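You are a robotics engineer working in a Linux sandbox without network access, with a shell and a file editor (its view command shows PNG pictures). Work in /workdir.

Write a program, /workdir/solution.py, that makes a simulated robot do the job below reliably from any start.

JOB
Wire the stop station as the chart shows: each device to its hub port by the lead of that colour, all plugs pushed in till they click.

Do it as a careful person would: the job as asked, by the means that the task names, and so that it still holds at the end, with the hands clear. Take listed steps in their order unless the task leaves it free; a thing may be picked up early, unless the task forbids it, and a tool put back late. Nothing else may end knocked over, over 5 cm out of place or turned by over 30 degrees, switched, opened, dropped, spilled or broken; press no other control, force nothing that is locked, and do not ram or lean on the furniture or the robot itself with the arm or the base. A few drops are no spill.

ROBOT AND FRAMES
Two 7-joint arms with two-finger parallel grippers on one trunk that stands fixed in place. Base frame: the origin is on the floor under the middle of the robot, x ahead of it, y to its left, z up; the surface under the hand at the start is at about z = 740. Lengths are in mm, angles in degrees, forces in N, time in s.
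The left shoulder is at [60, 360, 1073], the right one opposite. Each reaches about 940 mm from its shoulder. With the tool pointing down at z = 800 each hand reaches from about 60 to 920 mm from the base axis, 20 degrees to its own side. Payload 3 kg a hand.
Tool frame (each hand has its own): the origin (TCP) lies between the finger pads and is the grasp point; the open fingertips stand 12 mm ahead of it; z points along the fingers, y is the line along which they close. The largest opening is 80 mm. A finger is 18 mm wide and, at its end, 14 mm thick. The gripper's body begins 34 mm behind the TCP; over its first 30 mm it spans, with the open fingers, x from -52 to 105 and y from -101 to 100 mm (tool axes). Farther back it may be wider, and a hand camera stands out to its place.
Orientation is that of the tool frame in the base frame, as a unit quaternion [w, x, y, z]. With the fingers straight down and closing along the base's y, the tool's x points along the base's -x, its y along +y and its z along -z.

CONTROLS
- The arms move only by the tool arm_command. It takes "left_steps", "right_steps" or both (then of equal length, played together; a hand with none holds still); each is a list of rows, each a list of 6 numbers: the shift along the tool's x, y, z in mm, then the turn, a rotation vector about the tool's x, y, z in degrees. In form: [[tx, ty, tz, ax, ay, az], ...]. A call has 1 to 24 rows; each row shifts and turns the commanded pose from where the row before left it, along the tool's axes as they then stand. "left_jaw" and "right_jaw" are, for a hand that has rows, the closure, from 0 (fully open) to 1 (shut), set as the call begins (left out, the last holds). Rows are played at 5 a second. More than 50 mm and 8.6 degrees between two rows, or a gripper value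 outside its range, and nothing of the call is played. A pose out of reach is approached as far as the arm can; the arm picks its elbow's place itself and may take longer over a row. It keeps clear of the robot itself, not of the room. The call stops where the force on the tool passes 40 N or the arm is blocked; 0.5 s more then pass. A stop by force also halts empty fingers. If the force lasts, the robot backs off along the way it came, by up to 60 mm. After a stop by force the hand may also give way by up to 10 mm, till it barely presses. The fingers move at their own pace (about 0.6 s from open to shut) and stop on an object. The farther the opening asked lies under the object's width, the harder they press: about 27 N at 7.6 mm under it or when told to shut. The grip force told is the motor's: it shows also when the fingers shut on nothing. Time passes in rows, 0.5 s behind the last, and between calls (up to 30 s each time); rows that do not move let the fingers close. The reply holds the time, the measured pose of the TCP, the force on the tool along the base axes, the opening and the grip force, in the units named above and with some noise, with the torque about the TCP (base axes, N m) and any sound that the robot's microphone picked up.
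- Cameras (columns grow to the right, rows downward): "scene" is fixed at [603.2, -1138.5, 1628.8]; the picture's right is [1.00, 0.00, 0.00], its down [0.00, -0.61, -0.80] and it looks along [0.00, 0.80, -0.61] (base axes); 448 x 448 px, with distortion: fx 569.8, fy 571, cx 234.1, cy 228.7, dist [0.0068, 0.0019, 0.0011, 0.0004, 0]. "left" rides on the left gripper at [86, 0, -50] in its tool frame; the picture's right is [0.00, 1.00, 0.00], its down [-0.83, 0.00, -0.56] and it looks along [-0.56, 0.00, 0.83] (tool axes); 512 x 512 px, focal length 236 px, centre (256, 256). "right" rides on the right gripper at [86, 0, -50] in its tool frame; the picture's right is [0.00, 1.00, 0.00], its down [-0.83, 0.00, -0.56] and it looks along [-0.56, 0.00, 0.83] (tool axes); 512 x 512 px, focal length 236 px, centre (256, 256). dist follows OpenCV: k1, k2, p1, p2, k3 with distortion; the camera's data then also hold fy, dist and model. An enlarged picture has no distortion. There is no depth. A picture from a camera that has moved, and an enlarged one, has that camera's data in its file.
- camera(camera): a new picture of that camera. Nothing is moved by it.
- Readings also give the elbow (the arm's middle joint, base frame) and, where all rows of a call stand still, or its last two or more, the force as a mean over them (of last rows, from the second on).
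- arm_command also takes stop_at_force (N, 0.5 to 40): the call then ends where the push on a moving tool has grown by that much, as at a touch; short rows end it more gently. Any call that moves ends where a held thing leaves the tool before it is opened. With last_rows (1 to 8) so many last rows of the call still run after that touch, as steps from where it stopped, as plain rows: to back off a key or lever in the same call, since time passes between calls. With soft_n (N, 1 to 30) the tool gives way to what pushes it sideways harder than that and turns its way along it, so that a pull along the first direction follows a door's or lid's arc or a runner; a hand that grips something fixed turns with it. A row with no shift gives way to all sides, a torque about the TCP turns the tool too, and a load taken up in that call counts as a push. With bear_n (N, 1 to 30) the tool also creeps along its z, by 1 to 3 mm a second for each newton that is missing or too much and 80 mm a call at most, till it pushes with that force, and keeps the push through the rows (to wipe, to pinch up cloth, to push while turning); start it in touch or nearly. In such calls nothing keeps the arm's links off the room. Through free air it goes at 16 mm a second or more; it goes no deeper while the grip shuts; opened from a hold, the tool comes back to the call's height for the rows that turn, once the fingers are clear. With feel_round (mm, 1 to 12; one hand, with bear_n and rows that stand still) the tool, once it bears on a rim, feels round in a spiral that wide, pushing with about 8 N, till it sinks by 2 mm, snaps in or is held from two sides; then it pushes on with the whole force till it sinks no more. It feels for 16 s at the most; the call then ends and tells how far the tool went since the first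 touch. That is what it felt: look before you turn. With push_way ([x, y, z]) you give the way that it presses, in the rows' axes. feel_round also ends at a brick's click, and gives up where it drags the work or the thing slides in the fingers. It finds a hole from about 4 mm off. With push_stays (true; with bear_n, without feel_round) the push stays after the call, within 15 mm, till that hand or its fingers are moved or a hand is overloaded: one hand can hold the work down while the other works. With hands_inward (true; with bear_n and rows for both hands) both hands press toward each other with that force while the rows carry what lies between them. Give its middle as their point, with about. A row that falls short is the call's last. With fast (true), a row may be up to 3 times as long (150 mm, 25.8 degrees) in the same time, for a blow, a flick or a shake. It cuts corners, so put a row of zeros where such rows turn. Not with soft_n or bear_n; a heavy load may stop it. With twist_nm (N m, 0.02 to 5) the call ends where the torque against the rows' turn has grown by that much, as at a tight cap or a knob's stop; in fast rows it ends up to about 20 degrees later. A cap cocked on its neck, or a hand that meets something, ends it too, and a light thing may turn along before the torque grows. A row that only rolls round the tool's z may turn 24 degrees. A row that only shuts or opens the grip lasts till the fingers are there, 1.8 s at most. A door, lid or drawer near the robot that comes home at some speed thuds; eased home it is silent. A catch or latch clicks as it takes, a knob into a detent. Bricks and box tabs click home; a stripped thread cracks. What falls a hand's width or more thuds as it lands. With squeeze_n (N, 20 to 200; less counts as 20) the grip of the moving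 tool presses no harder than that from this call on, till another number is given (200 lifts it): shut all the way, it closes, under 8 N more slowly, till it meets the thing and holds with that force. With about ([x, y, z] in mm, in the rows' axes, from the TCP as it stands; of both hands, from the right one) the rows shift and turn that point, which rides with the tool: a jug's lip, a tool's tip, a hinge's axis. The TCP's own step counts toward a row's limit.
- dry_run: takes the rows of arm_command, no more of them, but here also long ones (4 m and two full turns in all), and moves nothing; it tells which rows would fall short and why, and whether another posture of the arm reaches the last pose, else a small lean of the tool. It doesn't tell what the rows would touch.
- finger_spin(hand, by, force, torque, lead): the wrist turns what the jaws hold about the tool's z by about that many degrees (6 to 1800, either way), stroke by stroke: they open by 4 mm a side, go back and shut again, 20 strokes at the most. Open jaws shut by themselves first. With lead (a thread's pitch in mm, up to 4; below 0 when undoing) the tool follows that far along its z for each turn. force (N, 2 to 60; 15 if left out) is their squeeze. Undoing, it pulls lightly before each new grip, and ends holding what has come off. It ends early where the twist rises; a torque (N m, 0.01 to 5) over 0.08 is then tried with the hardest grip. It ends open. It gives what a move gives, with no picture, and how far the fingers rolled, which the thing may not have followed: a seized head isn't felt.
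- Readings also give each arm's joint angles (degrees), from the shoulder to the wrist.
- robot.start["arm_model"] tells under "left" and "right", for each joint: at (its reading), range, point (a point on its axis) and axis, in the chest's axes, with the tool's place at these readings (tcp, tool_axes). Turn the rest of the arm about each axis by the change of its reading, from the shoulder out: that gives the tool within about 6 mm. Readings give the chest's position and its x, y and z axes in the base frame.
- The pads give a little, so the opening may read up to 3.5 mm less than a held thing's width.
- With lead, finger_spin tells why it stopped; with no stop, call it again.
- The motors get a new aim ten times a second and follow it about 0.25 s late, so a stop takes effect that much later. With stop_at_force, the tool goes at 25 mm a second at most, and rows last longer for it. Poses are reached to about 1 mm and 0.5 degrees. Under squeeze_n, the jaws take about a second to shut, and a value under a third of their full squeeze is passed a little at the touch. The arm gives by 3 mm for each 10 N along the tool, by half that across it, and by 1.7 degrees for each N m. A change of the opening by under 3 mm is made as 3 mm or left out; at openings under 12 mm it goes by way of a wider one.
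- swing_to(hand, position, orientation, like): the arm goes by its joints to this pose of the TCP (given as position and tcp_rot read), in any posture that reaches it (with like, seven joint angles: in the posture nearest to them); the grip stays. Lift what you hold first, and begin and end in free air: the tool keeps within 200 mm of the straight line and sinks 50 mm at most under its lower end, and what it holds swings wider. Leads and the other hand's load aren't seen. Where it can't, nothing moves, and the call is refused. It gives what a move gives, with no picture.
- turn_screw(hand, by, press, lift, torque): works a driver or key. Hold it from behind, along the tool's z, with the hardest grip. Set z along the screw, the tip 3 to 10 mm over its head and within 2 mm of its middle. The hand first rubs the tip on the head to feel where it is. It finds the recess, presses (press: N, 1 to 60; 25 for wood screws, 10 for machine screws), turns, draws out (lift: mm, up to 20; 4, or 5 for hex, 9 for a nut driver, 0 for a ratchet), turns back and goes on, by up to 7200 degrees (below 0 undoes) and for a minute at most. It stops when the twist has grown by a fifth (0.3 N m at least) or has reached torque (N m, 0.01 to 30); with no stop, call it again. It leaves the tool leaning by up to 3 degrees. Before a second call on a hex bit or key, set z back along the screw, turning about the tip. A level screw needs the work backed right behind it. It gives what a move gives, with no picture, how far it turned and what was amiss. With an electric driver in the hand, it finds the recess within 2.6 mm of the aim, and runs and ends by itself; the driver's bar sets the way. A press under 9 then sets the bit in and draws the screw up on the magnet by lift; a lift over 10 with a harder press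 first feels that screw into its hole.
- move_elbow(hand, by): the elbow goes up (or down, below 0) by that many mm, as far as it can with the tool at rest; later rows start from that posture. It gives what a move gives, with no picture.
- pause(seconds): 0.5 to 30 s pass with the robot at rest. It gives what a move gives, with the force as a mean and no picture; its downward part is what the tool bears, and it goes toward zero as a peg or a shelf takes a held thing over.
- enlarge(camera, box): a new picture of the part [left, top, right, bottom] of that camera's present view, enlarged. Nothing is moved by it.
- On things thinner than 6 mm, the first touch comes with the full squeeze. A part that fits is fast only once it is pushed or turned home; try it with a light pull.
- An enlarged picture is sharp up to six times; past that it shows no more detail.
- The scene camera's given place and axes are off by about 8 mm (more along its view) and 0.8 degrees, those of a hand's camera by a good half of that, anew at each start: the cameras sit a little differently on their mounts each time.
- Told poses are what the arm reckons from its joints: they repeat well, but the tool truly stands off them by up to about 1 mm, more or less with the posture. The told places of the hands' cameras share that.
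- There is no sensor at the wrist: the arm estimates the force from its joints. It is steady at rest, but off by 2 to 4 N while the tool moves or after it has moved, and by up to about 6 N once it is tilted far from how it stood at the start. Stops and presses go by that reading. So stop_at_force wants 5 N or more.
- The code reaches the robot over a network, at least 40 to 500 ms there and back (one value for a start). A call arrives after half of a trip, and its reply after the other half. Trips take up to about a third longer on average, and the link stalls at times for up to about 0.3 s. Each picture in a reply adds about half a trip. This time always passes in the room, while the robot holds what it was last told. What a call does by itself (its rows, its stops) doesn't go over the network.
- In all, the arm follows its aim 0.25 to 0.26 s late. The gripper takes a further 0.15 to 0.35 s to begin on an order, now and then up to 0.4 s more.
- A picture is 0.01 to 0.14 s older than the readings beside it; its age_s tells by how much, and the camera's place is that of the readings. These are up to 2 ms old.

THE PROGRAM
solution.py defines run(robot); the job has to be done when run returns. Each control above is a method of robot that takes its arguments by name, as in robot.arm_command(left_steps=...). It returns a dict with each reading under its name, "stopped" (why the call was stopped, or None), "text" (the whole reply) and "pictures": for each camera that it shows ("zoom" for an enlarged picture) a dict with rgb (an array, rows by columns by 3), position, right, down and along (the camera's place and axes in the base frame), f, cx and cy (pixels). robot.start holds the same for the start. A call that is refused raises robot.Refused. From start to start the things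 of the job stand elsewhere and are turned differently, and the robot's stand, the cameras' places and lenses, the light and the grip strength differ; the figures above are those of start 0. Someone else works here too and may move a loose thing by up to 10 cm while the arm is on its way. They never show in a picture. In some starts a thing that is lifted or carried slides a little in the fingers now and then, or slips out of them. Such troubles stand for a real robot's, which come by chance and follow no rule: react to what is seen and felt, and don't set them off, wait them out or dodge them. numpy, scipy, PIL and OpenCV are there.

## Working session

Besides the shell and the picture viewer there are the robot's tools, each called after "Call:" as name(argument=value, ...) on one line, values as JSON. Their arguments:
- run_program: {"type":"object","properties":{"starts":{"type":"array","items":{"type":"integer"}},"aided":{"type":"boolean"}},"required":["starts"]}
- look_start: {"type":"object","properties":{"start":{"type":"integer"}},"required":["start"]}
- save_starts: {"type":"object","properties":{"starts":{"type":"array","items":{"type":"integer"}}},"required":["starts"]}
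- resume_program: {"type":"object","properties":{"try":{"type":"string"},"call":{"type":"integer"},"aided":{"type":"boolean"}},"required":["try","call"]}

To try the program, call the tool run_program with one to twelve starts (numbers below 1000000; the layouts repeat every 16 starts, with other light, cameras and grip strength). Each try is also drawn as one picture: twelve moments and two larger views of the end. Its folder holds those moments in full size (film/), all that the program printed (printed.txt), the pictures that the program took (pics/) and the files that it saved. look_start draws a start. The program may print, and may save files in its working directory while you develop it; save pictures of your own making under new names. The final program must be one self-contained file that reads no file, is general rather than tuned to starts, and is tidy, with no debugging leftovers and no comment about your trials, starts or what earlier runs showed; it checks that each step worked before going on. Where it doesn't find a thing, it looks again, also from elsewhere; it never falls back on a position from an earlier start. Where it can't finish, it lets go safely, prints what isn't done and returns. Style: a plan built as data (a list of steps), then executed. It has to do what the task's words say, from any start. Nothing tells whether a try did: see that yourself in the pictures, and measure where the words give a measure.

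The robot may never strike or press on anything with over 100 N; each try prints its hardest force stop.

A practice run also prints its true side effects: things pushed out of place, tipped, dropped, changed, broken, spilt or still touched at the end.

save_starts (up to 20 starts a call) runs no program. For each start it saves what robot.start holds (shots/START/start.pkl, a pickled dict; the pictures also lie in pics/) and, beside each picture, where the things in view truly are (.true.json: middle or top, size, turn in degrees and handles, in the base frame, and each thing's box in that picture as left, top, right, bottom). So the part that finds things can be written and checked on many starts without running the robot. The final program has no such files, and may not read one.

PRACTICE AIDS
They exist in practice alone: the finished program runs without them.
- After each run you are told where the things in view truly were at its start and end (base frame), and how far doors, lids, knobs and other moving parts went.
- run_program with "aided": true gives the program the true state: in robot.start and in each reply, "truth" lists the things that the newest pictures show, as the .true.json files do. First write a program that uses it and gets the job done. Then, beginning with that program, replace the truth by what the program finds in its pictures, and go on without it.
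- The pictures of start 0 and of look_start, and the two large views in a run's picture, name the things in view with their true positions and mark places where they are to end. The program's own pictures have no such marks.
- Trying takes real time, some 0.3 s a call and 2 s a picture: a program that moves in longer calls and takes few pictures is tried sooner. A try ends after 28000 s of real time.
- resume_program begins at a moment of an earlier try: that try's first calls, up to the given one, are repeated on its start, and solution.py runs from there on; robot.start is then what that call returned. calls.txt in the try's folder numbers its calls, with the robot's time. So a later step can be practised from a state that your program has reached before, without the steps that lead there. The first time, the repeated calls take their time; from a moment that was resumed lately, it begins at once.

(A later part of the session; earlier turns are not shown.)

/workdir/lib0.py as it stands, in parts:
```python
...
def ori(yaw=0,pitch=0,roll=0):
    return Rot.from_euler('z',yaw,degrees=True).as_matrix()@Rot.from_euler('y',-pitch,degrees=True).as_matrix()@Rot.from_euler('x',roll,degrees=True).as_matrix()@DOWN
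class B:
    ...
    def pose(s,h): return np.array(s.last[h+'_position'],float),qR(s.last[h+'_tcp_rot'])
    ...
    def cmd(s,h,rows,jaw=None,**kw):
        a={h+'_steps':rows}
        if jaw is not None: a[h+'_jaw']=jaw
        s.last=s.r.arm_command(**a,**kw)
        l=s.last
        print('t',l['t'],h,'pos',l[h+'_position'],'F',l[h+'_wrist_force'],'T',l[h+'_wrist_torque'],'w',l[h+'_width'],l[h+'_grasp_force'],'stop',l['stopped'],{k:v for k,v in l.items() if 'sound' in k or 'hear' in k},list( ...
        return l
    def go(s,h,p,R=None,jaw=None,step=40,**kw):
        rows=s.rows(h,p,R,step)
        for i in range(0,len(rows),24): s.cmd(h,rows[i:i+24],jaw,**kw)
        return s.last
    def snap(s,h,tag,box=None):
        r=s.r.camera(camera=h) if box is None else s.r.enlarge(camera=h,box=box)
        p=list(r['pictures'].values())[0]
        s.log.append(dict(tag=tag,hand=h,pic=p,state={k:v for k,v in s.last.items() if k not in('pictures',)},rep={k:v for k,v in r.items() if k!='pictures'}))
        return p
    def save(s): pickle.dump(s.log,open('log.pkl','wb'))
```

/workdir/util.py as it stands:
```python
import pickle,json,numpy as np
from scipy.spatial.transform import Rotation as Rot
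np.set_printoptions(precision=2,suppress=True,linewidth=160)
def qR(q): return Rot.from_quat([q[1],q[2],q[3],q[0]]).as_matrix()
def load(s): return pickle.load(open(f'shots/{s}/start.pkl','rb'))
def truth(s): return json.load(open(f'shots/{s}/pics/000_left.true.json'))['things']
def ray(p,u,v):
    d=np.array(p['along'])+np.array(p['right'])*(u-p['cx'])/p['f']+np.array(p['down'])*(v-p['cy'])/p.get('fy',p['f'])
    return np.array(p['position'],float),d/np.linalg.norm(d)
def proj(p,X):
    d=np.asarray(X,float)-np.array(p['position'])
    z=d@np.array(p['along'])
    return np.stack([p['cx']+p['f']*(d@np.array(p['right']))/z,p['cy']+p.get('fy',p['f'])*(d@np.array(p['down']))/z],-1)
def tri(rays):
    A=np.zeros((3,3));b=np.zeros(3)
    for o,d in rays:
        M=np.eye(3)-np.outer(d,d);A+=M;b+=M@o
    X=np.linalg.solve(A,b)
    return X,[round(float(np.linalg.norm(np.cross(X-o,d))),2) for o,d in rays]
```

Call:
run_program(starts=[0], aided=true)

```text
start 0: the program ran to its end; ended at 15 s after 21 calls; force stops 0; side effects: none; picture: runs/002_start0/film.png
truly, at the start (base frame, mm): yellow lead middle [609.0, -226.0, 743.0]; yellow plug middle [724.0, -191.0, 747.0], turned -86.0 degrees; yellow plug middle [728.0, -243.0, 747.0], turned -86.0 degrees; green lead middle [442.0, 309.0, 743.0]; green plug middle [555.0, 351.0, 747.0], turned -82.0 degrees; green plug middle [562.0, 299.0, 747.0], turned -82.0 degrees; red lead middle [630.0, -397.0, 743.0]; red plug middle [748.0, -374.0, 747.0], turned -91.0 degrees; red plug middle [747.0, -426.0, 747.0], turned -91.0 degrees; blue lead middle [528.0, -24.0, 743.0]; blue plug middle [607.0, 67.0, 747.0], turned -54.0 degrees; blue plug middle [638.0, 25.0, 747.0], turned -53.0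 degrees; white lead middle [607.0, 101.0, 743.0]; white plug middle [708.0, 100.0, 747.0], turned -79.0 degrees; white plug middle [718.0, 49.0, 747.0], turned -79.0 degrees
truly, at the end (base frame, mm): yellow lead middle [609.0, -226.0, 743.0]; yellow plug middle [724.0, -191.0, 747.0], turned -86.0 degrees; yellow plug middle [728.0, -243.0, 747.0], turned -86.0 degrees; green lead middle [442.0, 309.0, 743.0]; green plug middle [555.0, 351.0, 747.0], turned -82.0 degrees; green plug middle [562.0, 299.0, 747.0], turned -82.0 degrees; red lead middle [630.0, -397.0, 743.0]; red plug middle [748.0, -374.0, 747.0], turned -91.0 degrees; red plug middle [747.0, -426.0, 747.0], turned -91.0 degrees; blue lead middle [528.0, -24.0, 743.0]; blue plug middle [607.0, 67.0, 747.0], turned -54.0 degrees; blue plug middle [638.0, 25.0, 747.0], turned -53.0 degrees; white lead middle [607.0, 101.0, 743.0]; white plug middle [708.0, 100.0, 747.0], turned -79.0 degrees; white plug middle [718.0, 49.0, 747.0], turned -79.0 degrees
535.0, 296.0, 747.0], [528.0, 347.0, 747.0], [363.0, 314.0, 741.0], [374.0, 280.0, 742.0]], 'top_z': 747.0}, {'name': 'green plug', 'centre': [562.0, 299.0, 747.0], 'size': [15.0, 15.0, 59.0], 'yaw': -82.0, 'tilt': 90, 'foot_top_z': [740.0, 755.0]}, {'name': 'red lead', 'centre': [630.0, -397.0, 743.0], 'corners': [[720.0, -373.0, 747.0], [561.0, -372.0, 742.0], [560.0, -413.0, 742.0], [719.0, -426.0, 747.0]], 'top_z': 747.0}, {'name': 'red plug', 'centre': [748.0, -374.0, 747.0], 'size': [15.0, 15.0, 59.0], 'yaw': -91.0, 'tilt': 90, 'foot_top_z': [740.0, 755.0]}, {'name': 'red plug', 'centre': [747.0, -426.0, 747.0], 'size': [15.0, 15.0, 59.0], 'yaw': -91.0, 'tilt': 90, 'foot_top_z': [740.0, 755.0]}, {'name': 'blue lead', 'centre': [528.0, -24.0, 743.0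], 'corners': [[616.0, 9.0, 747.0], [585.0, 50.0, 747.0], [462.0, -47.0, 742.0], [481.0, -83.0, 742.0]], 'top_z': 747.0}, {'name': 'blue plug', 'centre': [607.0, 67.0, 747.0], 'size': [15.0, 15.0, 59.0], 'yaw': -54.0, 'tilt': 90, 'foot_top_z': [740.0, 755.0]}, {'name': 'blue plug', 'centre': [638.0, 25.0, 747.0], 'size': [15.0, 15.0, 59.0], 'yaw': -53.0, 'tilt': 90, 'foot_top_z': [740.0, 755.0]}, {'name': 'white lead', 'centre': [607.0, 101.0, 743.0], 'corners': [[681.0, 95.0, 747.0], [542.0, 144.0, 742.0], [529.0, 120.0, 742.0], [691.0, 44.0, 747.0]], 'top_z': 747.0}, {'name': 'white plug', 'centre': [708.0, 100.0, 747.0], 'size': [15.0, 15.0, 59.0], 'yaw': -79.0, 'tilt': 90, 'foot_top_z': [740.0, 755.0]}, {'name': 'white plug', 'centre': [718.0, 49.0, 747.0], 'size': [15.0, 15.0, 59.0], 'yaw': -79.0, 'tilt': 90, 'foot_top_z': [740.0, 755.0]}, {'name': 'wiring chart', 'centre': [1062.0, 119.0, 873.0], 'size': [420.0, 193.0, 265.0], 'yaw': -73.0, 'tilt': 0, 'foot_top_z': [740.0, 1005.0]}]} {'position': array([581.9, 149.7, 897.1]), 'right': array([-0.,  1.,  0.]), 'down': array([ 0.58, -0.  ,  0.81]), 'along': array([ 0.81,  0.  , -0.58]), 'f': 472.9, 'cx': 256.0, 'cy': 256.0, 'age_s': 0.11}
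t 5.7 left pos [679.6, 29.6, 879.9] F [0.8, -1.6, 2.1] T [-0.11, -0.02, 0.29] w 80.1 0.0 stop None {} []
t 7.3 left pos [680.0, 30.1, 849.7] F [2.0, 1.2, 0.7] T [-0.16, -0.05, 0.2] w 80.1 0.1 stop None {} []
t 9.3 left pos [679.6, -99.9, 850.9] F [0.8, -0.6, 0.2] T [0.05, -0.01, 0.0] w 80.1 0.2 stop None {} []
t 11.9 left pos [680.2, 179.6, 848.7] F [0.8, -0.8, 1.6] T [-0.04, 0.04, 0.04] w 80.1 0.1 stop None {} []
t 14.6 left pos [560.2, 299.8, 799.8] F [-0.1, -0.3, 1.2] T [-0.21, -0.19, 0.02] w 80.1 0.0 stop None {} []
```

```bash
cd /workdir; ls runs/002_start0 runs/002_start0/pics; cat runs/002_start0/calls.txt | cut -c1-200; cut -c1-400 runs/002_start0/printed.txt | head -50; cat > show.py <<'E'
import pickle,sys,numpy as np
from PIL import Image,ImageDraw
def sheet(ims,out,cols=3,labels=None):
    w=max(i.shape[1] for i in ims);h=max(i.shape[0] for i in ims)
    rows=(len(ims)+cols-1)//cols
    W=Image.new('RGB',(w*cols,h*rows))
    for k,i in enumerate(ims):
        im=Image.fromarray(np.ascontiguousarray(i))
        if labels: ImageDraw.Draw(im).text((3,3),str(labels[k]),fill=(255,255,0))
        W.paste(im,((k%cols)*w,(k//cols)*h))
    W.save(out)
if __name__=='__main__':
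    L=pickle.load(open(sys.argv[1]+'/log.pkl','rb'))
    tags=sys.argv[2].split(',')
    sel=[l for t in tags for l in L if l['tag']==t]
    sheet([l['pic']['rgb'][::-1,::-1] if l['hand']!='scene' else l['pic']['rgb'] for l in sel],'v/s.png',int(sys.argv[3]) if len(sys.argv)>3 else 3,[l['tag'] for l in sel])
E
python3 show.py runs/002_start0 b,d,dz,ez,fz,gz
```

```text
runs/002_start0:
calls.txt
film
film.png
log.pkl
pics
printed.txt
solution.py

runs/002_start0/pics:
000_left.json
000_left.png
000_right.json
000_right.png
000_scene.json
000_scene.png
002_left.json
002_left.png
004_left.json
004_left.png
005_zoom.json
005_zoom.png
008_left.json
008_left.png
009_zoom.json
009_zoom.png
011_left.json
011_left.png
012_zoom.json
012_zoom.png
014_left.json
014_left.png
015_zoom.json
015_zoom.png
018_left.json
018_left.png
019_zoom.json
019_zoom.png
020_scene.json
020_scene.png
022_left.json
022_left.png
023_zoom.json
023_zoom.png
1 2.1 s arm_command
2 2.2 s camera
3 3.6 s arm_command
4 3.8 s camera
5 4.1 s enlarge
6 5.7 s arm_command
7 5.8 s camera
8 6.1 s enlarge
9 7.3 s arm_command
10 7.5 s camera
11 7.7 s enlarge
12 9.3 s arm_command
13 9.5 s camera
14 9.8 s enlarge
15 11.9 s arm_command
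16 12.1 s camera
17 12.4 s enlarge
18 12.8 s camera
19 14.6 s arm_command
20 14.8 s camera
21 15.1 s enlarge
t 2.1 left pos [620.0, 150.0, 949.9] F [0.1, 0.2, 1.2] T [-0.1, -0.11, 0.16] w 80.1 0.1 stop None {} []
t: 2.1
left_position: [620.0, 150.0, 949.9]
left_tcp_rot: [0.087, 0.0, 0.996, -0.002]
left_wrist_force: [0.1, 0.2, 1.2]
left_wrist_torque: [-0.1, -0.11, 0.16]
left_width: 80.1
left_grasp_force: 0.1
left_joint angles: [12.2, 13.5, 8.8, 123.0, -9.6, 34.5, 28.1]
left_elbow: [206.9, 315.1, 1361.0]
right_position: [592.3, -251.0, 1106.2]
right_tcp_rot: [0.0, 0.002, 1.0, 0.0]
right_wrist_force: [-0.9, 1.9, -2.2]
right_wrist_torque: [-0.21, -0.09, 0.18]
right_width: 80.1
right_grasp_force: 0.1
right_joint angles: [6.6, -2.2, 4.9, 115.8, 0.2, 66.3, 11.6]
right_elbow: [128.9, -345.2, 1391.7]
left joints allow a turn about the tool's z of: [270.0, -100.0]
chest position: [0.0, 0.2, 1073.1]
chest axes: [[1.0, -0.0001, 0.0], [0.0001, 1.0, -0.0001], [0.0, 0.0001, 1.0]]
['stopped', 'text', 't', 'left_position', 'left_tcp_rot', 'left_wrist_force', 'left_wrist_torque', 'left_width', 'left_grasp_force', 'left_joint angles', 'left_elbow', 'right_position', 'right_tcp_rot', 'right_wrist_force', 'right_wrist_torque', 'right_width', 'right_grasp_force', 'right_joint angles', 'right_elbow', "left joints allow a turn about the tool's z of", 'chest position', 'chest axes',
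{'stopped': None, 'text': 'taken', 'taken': '', 'truth': [{'name': 'yellow lead', 'centre': [609.0, -226.0, 743.0], 'corners': [[701.0, -245.0, 747.0], [697.0, -193.0, 747.0], [539.0, -208.0, 742.0], [533.0, -248.0, 742.0]], 'top_z': 747.0}, {'name': 'yellow plug', 'centre': [724.0, -191.0, 747.0], 'size': [15.0, 15.0, 59.0], 'yaw': -86.0, 'tilt': 90, 'foot_top_z': [740.0, 755.0]}, {'name': 'yello
t 3.6 left pos [680.2, 150.6, 880.4] F [1.4, 0.2, 2.1] T [-0.22, 0.01, -0.01] w 80.1 0.0 stop None {} []
{'stopped': None, 'text': '2.00 times; it has an f, cx and cy of its own', '2.00 times; it has an f, cx and cy of its own': '', 'truth': [{'name': 'yellow lead', 'centre': [609.0, -226.0, 743.0], 'corners': [[701.0, -245.0, 747.0], [697.0, -193.0, 747.0], [539.0, -208.0, 742.0], [533.0, -248.0, 742.0]], 'top_z': 747.0}, {'name': 'yellow plug', 'centre': [724.0, -191.0, 747.0], 'size': [15.0, 15.0,
t 5.7 left pos [679.6, 29.6, 879.9] F [0.8, -1.6, 2.1] T [-0.11, -0.02, 0.29] w 80.1 0.0 stop None {} []
t 7.3 left pos [680.0, 30.1, 849.7] F [2.0, 1.2, 0.7] T [-0.16, -0.05, 0.2] w 80.1 0.1 stop None {} []
t 9.3 left pos [679.6, -99.9, 850.9] F [0.8, -0.6, 0.2] T [0.05, -0.01, 0.0] w 80.1 0.2 stop None {} []
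t 11.9 left pos [680.2, 179.6, 848.7] F [0.8, -0.8, 1.6] T [-0.04, 0.04, 0.04] w 80.1 0.1 stop None {} []
t 14.6 left pos [560.2, 299.8, 799.8] F [-0.1, -0.3, 1.2] T [-0.21, -0.19, 0.02] w 80.1 0.0 stop None {} []
```

View /workdir/v/s.png

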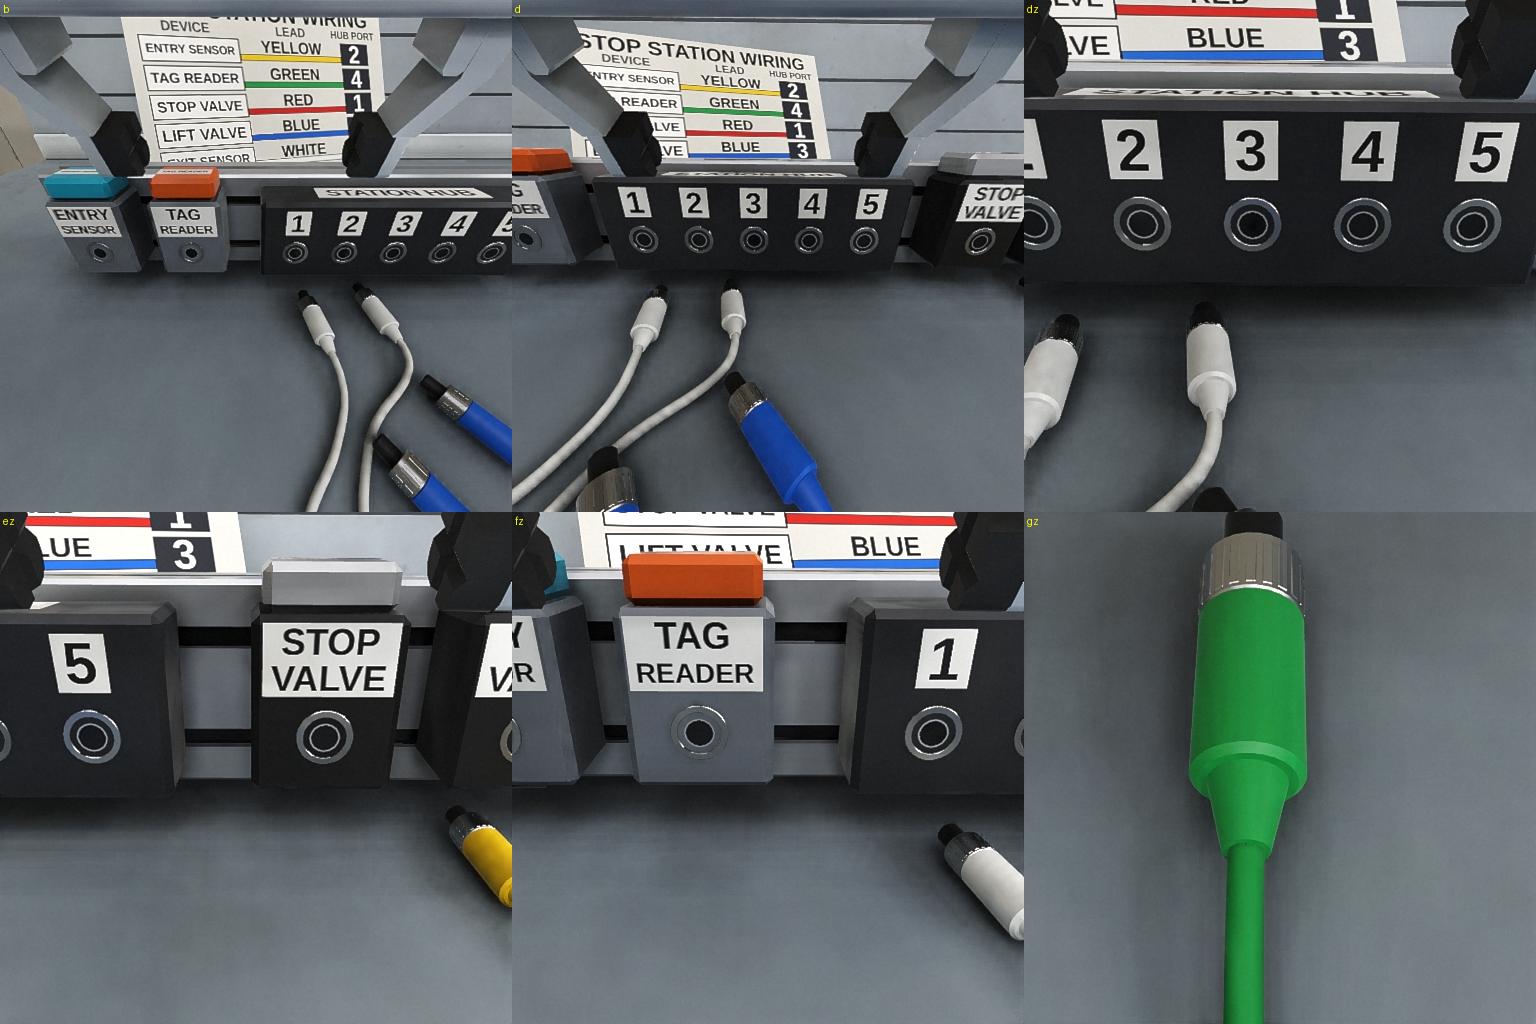

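```bash
cd /workdir; python3 -c "
from util import *
L={l['tag']:l for l in pickle.load(open('runs/002_start0/log.pkl','rb'))}
def R(t,u,v): return ray(L[t]['pic'],512-(u%512),512-(v%512))
print('p3',tri([R('b',393,253),R('d',754,240),R('dz',1252,224)]))
print('p2',tri([R('b',344,253),R('d',699,240),R('dz',1142,223)]))
print('p1',tri([R('b',295,253),R('d',643,240),R('fz',934,732)]))
print('p4',tri([R('b',442,253),R('d',809,240),R('dz',1362,224)]))
print('p5',tri([R('b',491,253),R('d',863,241),R('ez',92,735)]))
print('tag',tri([R('b',191,253),R('d',525,240),R('fz',699,732)]))
print('stop',tri([R('d',980,241),R('ez',325,736)]))
print('tagtop',tri([R('b',185,171),R('fz',693,553)]))
print('tagbot',tri([R('b',195,271),R('fz',702,783)]))
print('lab1',tri([R('b',297,223),R('d',636,203),R('fz',946,658)]))
print('hubcorner',tri([R('b',263,205),R('d',596,179),R('fz',860,608)]))
print('hubbot',tri([R('b',263,274),R('d',616,268),R('fz',852,795)]))
"
```

```text
p3 (array([740.95,  38.39, 785.34]), [0.28, 0.22, 0.24])
p2 (array([741.03,  78.48, 785.36]), [0.29, 0.39, 0.23])
p1 (array([740.46, 118.63, 785.49]), [0.57, 0.46, 0.22])
p4 (array([741.  ,  -1.75, 785.39]), [0.13, 0.18, 0.2])
p5 (array([740.88, -41.54, 785.45]), [0.13, 0.71, 0.62])
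tag (array([740.7 , 204.03, 785.34]), [0.71, 0.75, 0.18])
stop (array([ 740.57, -126.99,  785.47]), [0.29, 0.29])
tagtop (array([770.03, 205.9 , 843.69]), [0.19, 0.19])
tagbot (array([747.67, 205.5 , 761.09]), [0.53, 0.53])
lab1 (array([742.33, 118.63, 811.95]), [0.95, 0.43, 0.78])
hubcorner (array([748.78, 146.17, 826.11]), [1.77, 0.43, 1.75])
hubbot (array([742.34, 145.51, 760.33]), [1.81, 0.76, 1.95])
```

View /workdir/runs/002_start0/film.png

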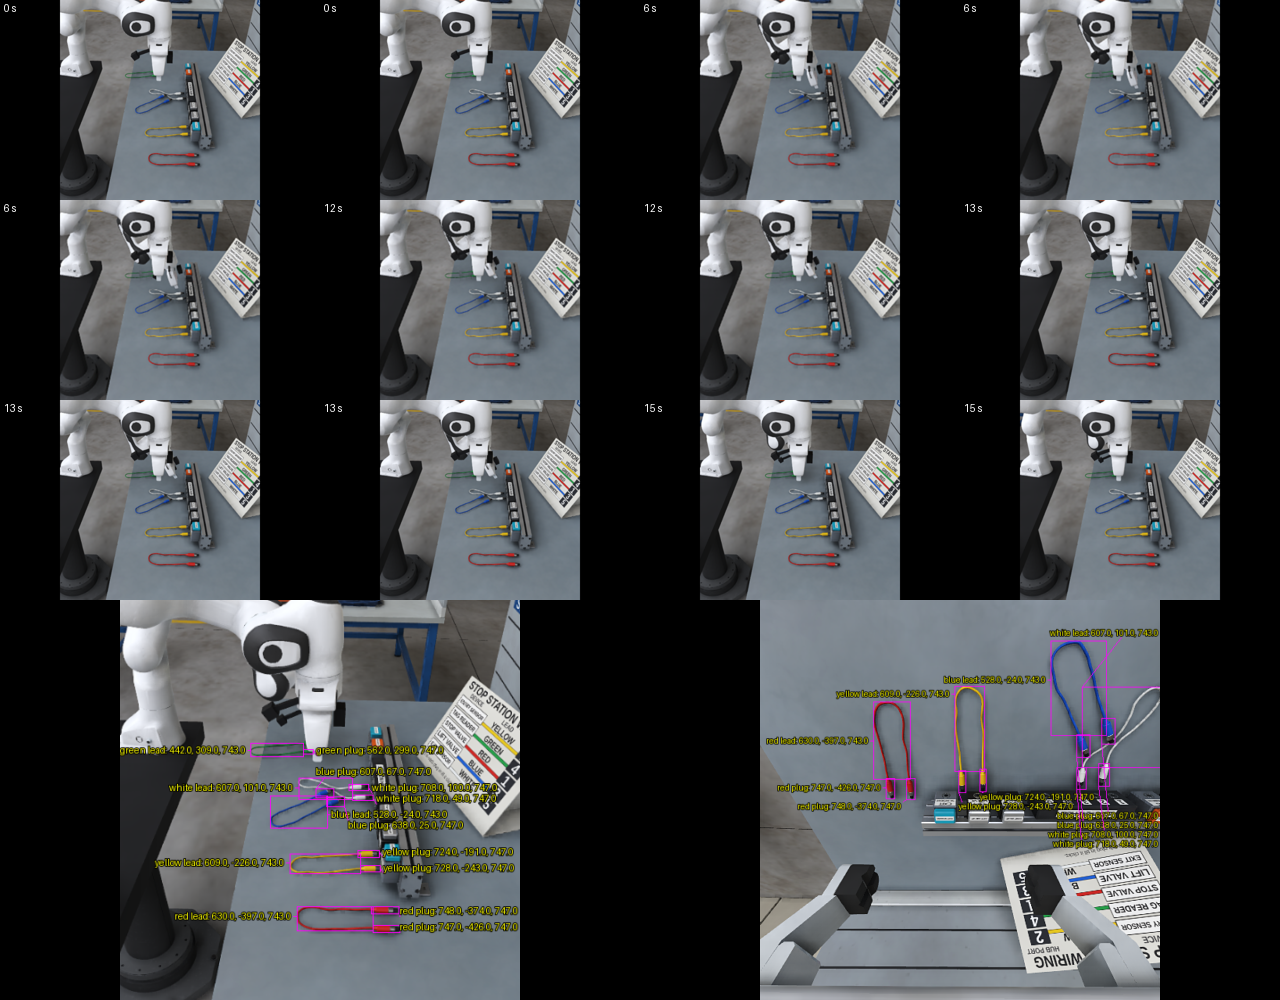

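```bash
cd /workdir; cat lib0.py > solution.py; cat >> solution.py <<'E'
def run(robot):
    b=B(robot)
    b.snap('scene','s0',[140,70,280,210])
    b.go('left',[560,250,1000],ori(0,0),jaw=0.8)
    # right camera looks along +y at the left hand
    R=Rot.from_euler('z',90,degrees=True).as_matrix()@ori(0,45)
    b.go('right',[560,-50,1040],R)
    b.snap('right','a'); b.snap('right','az',[156,100,356,300])
    b.go('left',[560,250,1000],ori(-90,0),jaw=0.8)
    b.snap('right','b'); b.snap('right','bz',[156,100,356,300])
    b.snap('left','c',[156,256,356,456])
    b.save()
E
```

```text
(no output)
```

Call:
run_program(starts=[0], aided=true)

```text
start 0: the program ran to its end; ended at 9 s after 9 calls; force stops 0; side effects: none; picture: runs/003_start0/film.png
truly, at the start (base frame, mm): yellow lead middle [609.0, -226.0, 743.0]; yellow plug middle [724.0, -191.0, 747.0], turned -86.0 degrees; yellow plug middle [728.0, -243.0, 747.0], turned -86.0 degrees; green lead middle [442.0, 309.0, 743.0]; green plug middle [555.0, 351.0, 747.0], turned -82.0 degrees; green plug middle [562.0, 299.0, 747.0], turned -82.0 degrees; red lead middle [630.0, -397.0, 743.0]; red plug middle [748.0, -374.0, 747.0], turned -91.0 degrees; red plug middle [747.0, -426.0, 747.0], turned -91.0 degrees; blue lead middle [528.0, -24.0, 743.0]; blue plug middle [607.0, 67.0, 747.0], turned -54.0 degrees; blue plug middle [638.0, 25.0, 747.0], turned -53.0 degrees; white lead middle [607.0, 101.0, 743.0]; white plug middle [708.0, 100.0, 747.0], turned -79.0 degrees; white plug middle [718.0, 49.0, 747.0], turned -79.0 degrees
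truly, at the end (base frame, mm): yellow lead middle [609.0, -226.0, 743.0]; yellow plug middle [724.0, -191.0, 747.0], turned -86.0 degrees; yellow plug middle [728.0, -243.0, 747.0], turned -86.0 degrees; green lead middle [442.0, 309.0, 743.0]; green plug middle [555.0, 351.0, 747.0], turned -82.0 degrees; green plug middle [562.0, 299.0, 747.0], turned -82.0 degrees; red lead middle [630.0, -397.0, 743.0]; red plug middle [748.0, -374.0, 747.0], turned -91.0 degrees; red plug middle [747.0, -426.0, 747.0], turned -91.0 degrees; blue lead middle [528.0, -24.0, 743.0]; blue plug middle [607.0, 67.0, 747.0], turned -54.0 degrees; blue plug middle [638.0, 25.0, 747.0], turned -53.0 degrees; white lead middle [607.0, 101.0, 743.0]; white plug middle [708.0, 100.0, 747.0], turned -79.0 degrees; white plug middle [718.0, 49.0, 747.0], turned -79.0 degrees
t 1.5 left pos [560.0, 249.4, 1000.7] F [0.8, -1.5, 0.6] T [-0.02, -0.1, 0.01] w 15.9 0.1 stop None {} []
t 4.8 right pos [559.7, -49.8, 1040.2] F [1.4, -1.8, -3.3] T [0.45, 0.02, -0.01] w 80.1 0.0 stop None {} []
t 8.4 left pos [560.2, 249.8, 999.7] F [1.0, -1.7, 0.3] T [-0.14, 0.03, 0.08] w 15.9 0.1 stop None {} []
```

```bash
cd /workdir; python3 show.py runs/003_start0 s0,a,az,b,bz,c
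```

```text
(no output)
```

View /workdir/v/s.png

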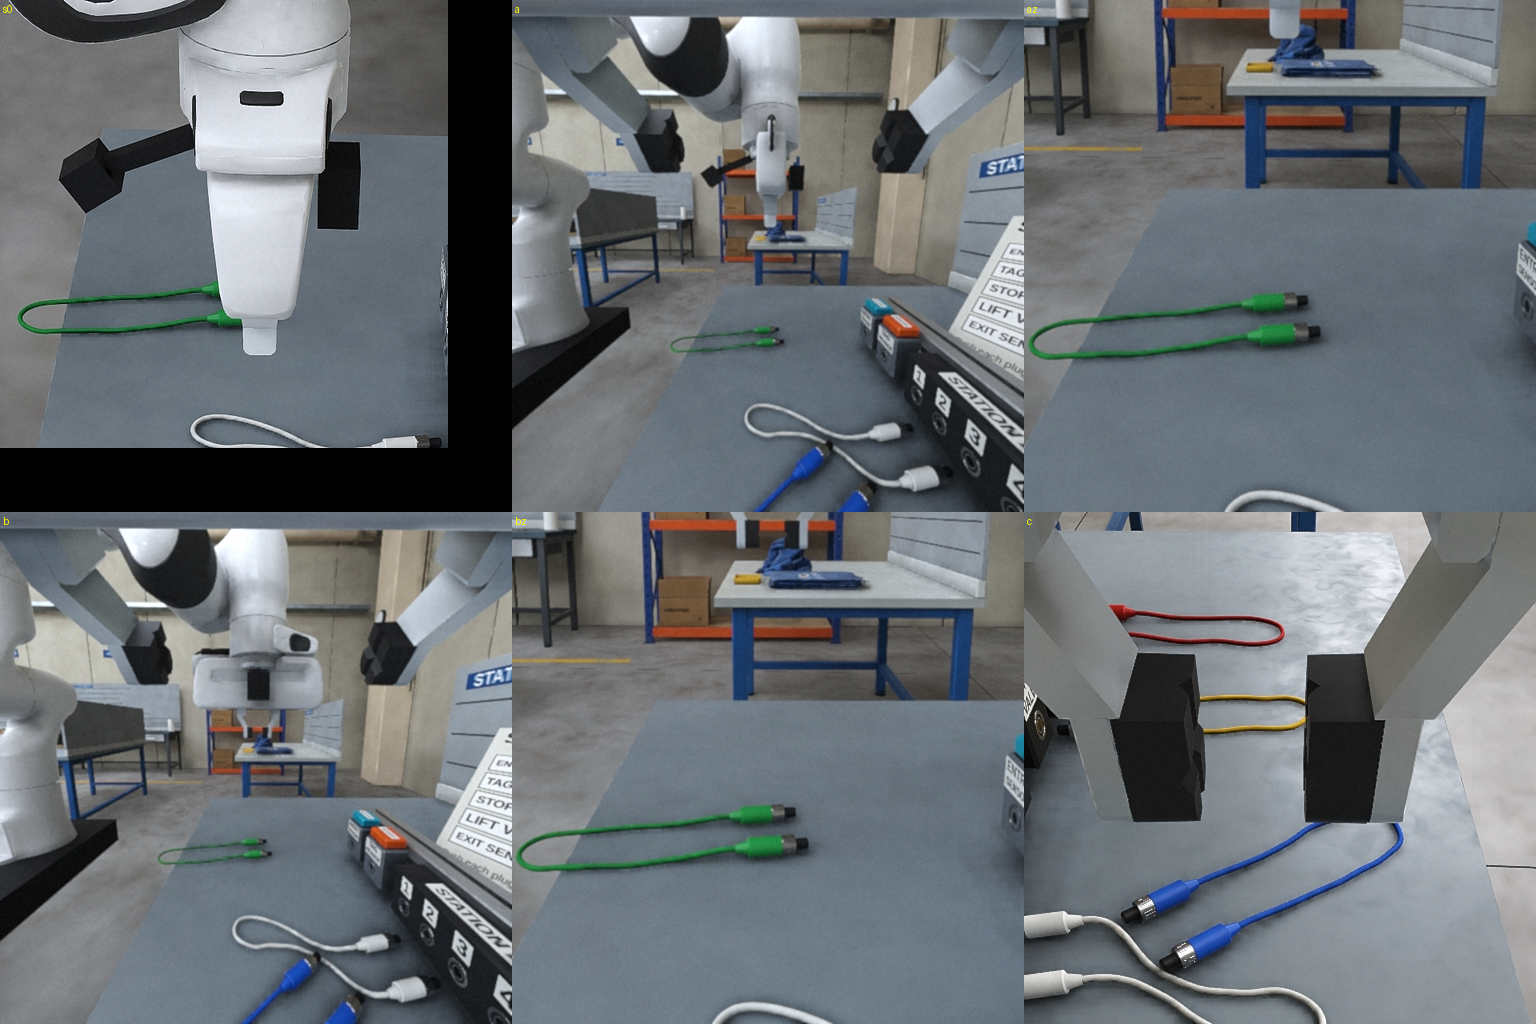

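```bash
cd /workdir; python3 -c "
from util import *
from show import sheet
import cv2
L={l['tag']:l for l in pickle.load(open('runs/003_start0/log.pkl','rb'))}
ims=[]
for t in 'ab':
    p=L[t]['pic']
    # orthographic resample on plane y=250
    xs=np.arange(-130,130,0.35);zs=np.arange(150,-30,-0.35)
    X=np.stack(np.meshgrid(xs,zs),-1)
    P=np.stack([560+X[...,0],250+0*X[...,0],1000+X[...,1]],-1)
    uv=proj(p,P).astype(np.float32)-0.5
    im=cv2.remap(p['rgb'],uv[...,0],uv[...,1],cv2.INTER_CUBIC)
    for g in range(-120,130,20):
        c=int((g+130)/0.35); im[:,c]=(im[:,c]*0.5+[127,0,0]); cv2.putText(im,str(g),(c,12),0,0.4,(255,255,0))
    for g in range(-20,150,20):
        c=int((150-g)/0.35); im[c]=(im[c]*0.5+[127,0,0]); cv2.putText(im,str(g),(0,c),0,0.4,(255,255,0))
    ims.append(im)
sheet(ims,'v/s.png',2)
"
```

```text
(no output)
```

View /workdir/v/s.png

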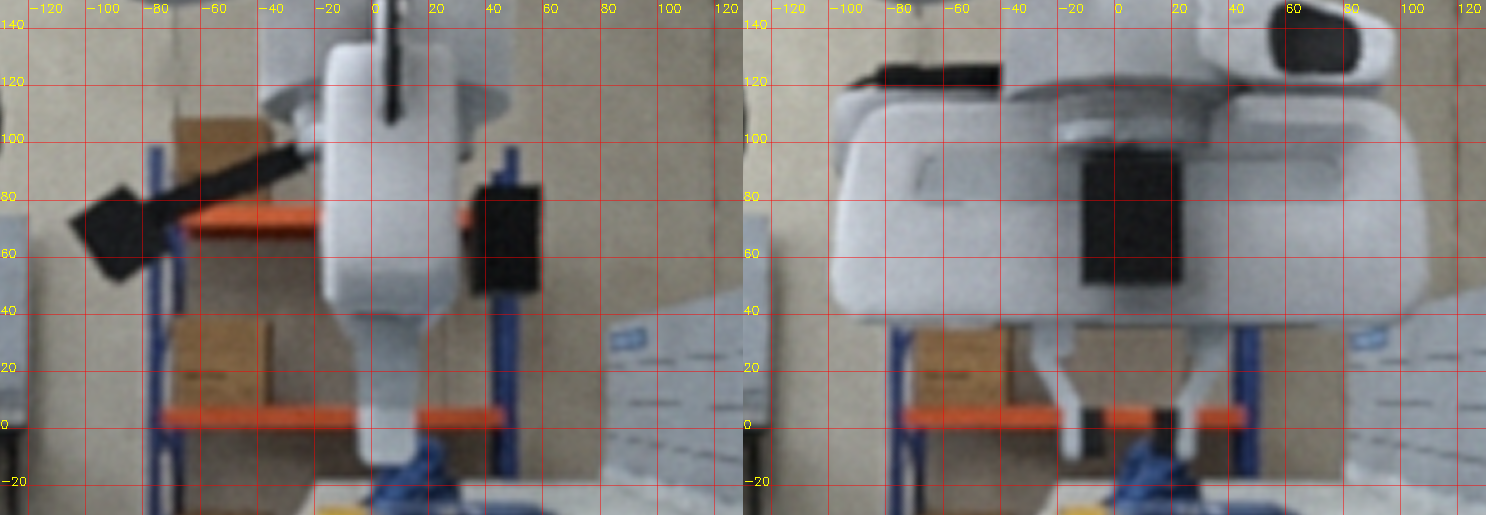

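```bash
cd /workdir; cat lib0.py > solution.py; cat >> solution.py <<'E'
def tr(l):
    for t in l.get('truth',[]):
        if 'green' in t['name']: print('   ',{k:v for k,v in t.items() if k not in('size','box')})
def run(robot):
    b=B(robot); h='left'
    b.snap(h,'pad',[340,320,425,405])
    b.go('right',[600,0,900],Rot.from_euler('z',90,degrees=True).as_matrix()@ori(0,30))
    R=ori(8,20); a=np.array([np.cos(np.radians(8)),np.sin(np.radians(8)),0])
    c=np.array([562,299,747.5])-a*4
    b.go(h,c+[0,0,60],R,jaw=0.55); b.snap(h,'pre'); b.snap(h,'prez',[192,256,320,384])
    b.go(h,c+[0,0,15],R)
    b.go(h,c+[0,0,0],R,step=3,stop_at_force=6)
    b.cmd(h,[[0]*6]*3)
    p,_=b.pose(h)
    b.go(h,p+[0,0,1.5],R)
    b.snap(h,'low',[192,256,320,384])
    b.cmd(h,[[0]*6]*2,jaw=1.0)
    b.snap(h,'grip',[176,256,336,416]); b.snap('right','rgrip',[213,213,298,298])
    b.go(h,c+[0,0,45],R)
    b.snap(h,'lift',[176,256,336,416]); tr(b.log[-1]['rep'])
    b.go(h,[680,205,790],ori(0,20))
    b.snap(h,'front');b.snap(h,'frontz',[176,256,336,416]); tr(b.log[-1]['rep'])
    b.snap('right','rfront');b.snap('scene','s')
    b.save()
E
```

```text
(no output)
```

Call:
run_program(starts=[0], aided=true)

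```text
start 0: the program ran to its end; ended at 17 s after 20 calls; force stops 0; side effects: ss green lead b is still touched; picture: runs/004_start0/film.png
truly, at the start (base frame, mm): yellow lead middle [609.0, -226.0, 743.0]; yellow plug middle [724.0, -191.0, 747.0], turned -86.0 degrees; yellow plug middle [728.0, -243.0, 747.0], turned -86.0 degrees; green lead middle [442.0, 309.0, 743.0]; green plug middle [555.0, 351.0, 747.0], turned -82.0 degrees; green plug middle [562.0, 299.0, 747.0], turned -82.0 degrees; red lead middle [630.0, -397.0, 743.0]; red plug middle [748.0, -374.0, 747.0], turned -91.0 degrees; red plug middle [747.0, -426.0, 747.0], turned -91.0 degrees; blue lead middle [528.0, -24.0, 743.0]; blue plug middle [607.0, 67.0, 747.0], turned -54.0 degrees; blue plug middle [638.0, 25.0, 747.0], turned -53.0 degrees; white lead middle [607.0, 101.0, 743.0]; white plug middle [708.0, 100.0, 747.0], turned -79.0 degrees; white plug middle [718.0, 49.0, 747.0], turned -79.0 degrees
truly, at the end (base frame, mm): yellow lead middle [609.0, -226.0, 743.0]; yellow plug middle [724.0, -191.0, 747.0], turned -86.0 degrees; yellow plug middle [728.0, -243.0, 747.0], turned -86.0 degrees; green lead middle [545.0, 233.0, 753.0]; green plug middle [580.0, 375.0, 748.0], turned -25.0 degrees; green plug middle [685.0, 204.0, 784.0], turned -90.0 degrees; red lead middle [630.0, -397.0, 743.0]; red plug middle [748.0, -374.0, 747.0], turned -91.0 degrees; red plug middle [747.0, -426.0, 747.0], turned -91.0 degrees; blue lead middle [528.0, -24.0, 743.0]; blue plug middle [607.0, 67.0, 747.0], turned -54.0 degrees; blue plug middle [638.0, 25.0, 747.0], turned -53.0 degrees; white lead middle [607.0, 101.0, 743.0]; white plug middle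 [708.0, 100.0, 747.0], turned -79.0 degrees; white plug middle [718.0, 49.0, 747.0], turned -79.0 degrees; wiring chart middle [1062.0, 119.0, 873.0], turned -73.0 degrees
t 3.3 right pos [600.0, 0.7, 900.1] F [1.0, -0.4, -2.6] T [0.07, -0.09, 0.06] w 80.1 0.1 stop None {} []
t 5.6 left pos [558.2, 298.0, 807.7] F [0.2, -1.8, 2.0] T [0.06, -0.07, 0.16] w 36.0 0.1 stop None {} []
t 7.2 left pos [558.1, 299.4, 762.9] F [2.1, -0.1, 0.5] T [-0.14, -0.02, 0.14] w 36.0 0.0 stop None {} []
t 8.9 left pos [557.8, 297.9, 754.3] F [1.6, 0.4, 0.8] T [-0.29, 0.09, 0.11] w 36.0 0.0 stop stopped in row 5 (left hand): the force on the tool changed by as much as was asked; the commanded pose now lies on the row's line, as far along as the tool got {} []
t 10.2 left pos [557.9, 298.1, 754.3] F [1.8, 0.3, 0.8] T [-0.27, 0.11, 0.11] w 36.0 0.2 stop None {} []
t 11.1 left pos [557.6, 298.4, 755.2] F [1.7, 0.1, 0.6] T [-0.15, 0.07, 0.16] w 36.0 0.1 stop None {} []
t 12.8 left pos [557.7, 298.4, 755.2] F [1.8, 0.0, 1.0] T [-0.2, 0.04, 0.04] w 14.1 27.4 stop None {} []
t 14.3 left pos [557.6, 298.5, 792.5] F [-1.5, -2.7, -0.6] T [0.18, -0.23, 0.02] w 14.1 27.5 stop None {} []
    {'name': 'green lead', 'centre': [443.0, 308.0, 752.0], 'corners': [[535.0, 295.0, 785.0], [528.0, 347.0, 747.0], [368.0, 315.0, 739.0], [375.0, 279.0, 741.0]], 'top_z': 785.0}
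    {'name': 'green plug', 'centre': [555.0, 351.0, 747.0], 'yaw': -82.0, 'tilt': 90, 'foot_top_z': [740.0, 755.0]}
    {'name': 'green plug', 'centre': [562.0, 299.0, 785.0], 'yaw': -82.0, 'tilt': 91, 'foot_top_z': [777.0, 793.0]}
t 16.1 left pos [681.0, 204.7, 790.7] F [-1.4, -1.0, 0.2] T [0.08, -0.16, 0.03] w 14.1 26.6 stop None {} []
    {'name': 'green lead', 'centre': [542.0, 231.0, 753.0], 'corners': [[658.0, 204.0, 783.0], [557.0, 350.0, 748.0], [476.0, 207.0, 742.0], [502.0, 176.0, 747.0]], 'top_z': 783.0}
    {'name': 'green plug', 'centre': [685.0, 204.0, 784.0], 'yaw': -90.0, 'tilt': 91, 'foot_top_z': [776.0, 792.0]}
```

```bash
cd /workdir; python3 show.py runs/004_start0 pad,pre,grip,lift,front,frontz,rfront,s,rgrip
```

```text
(no output)
```

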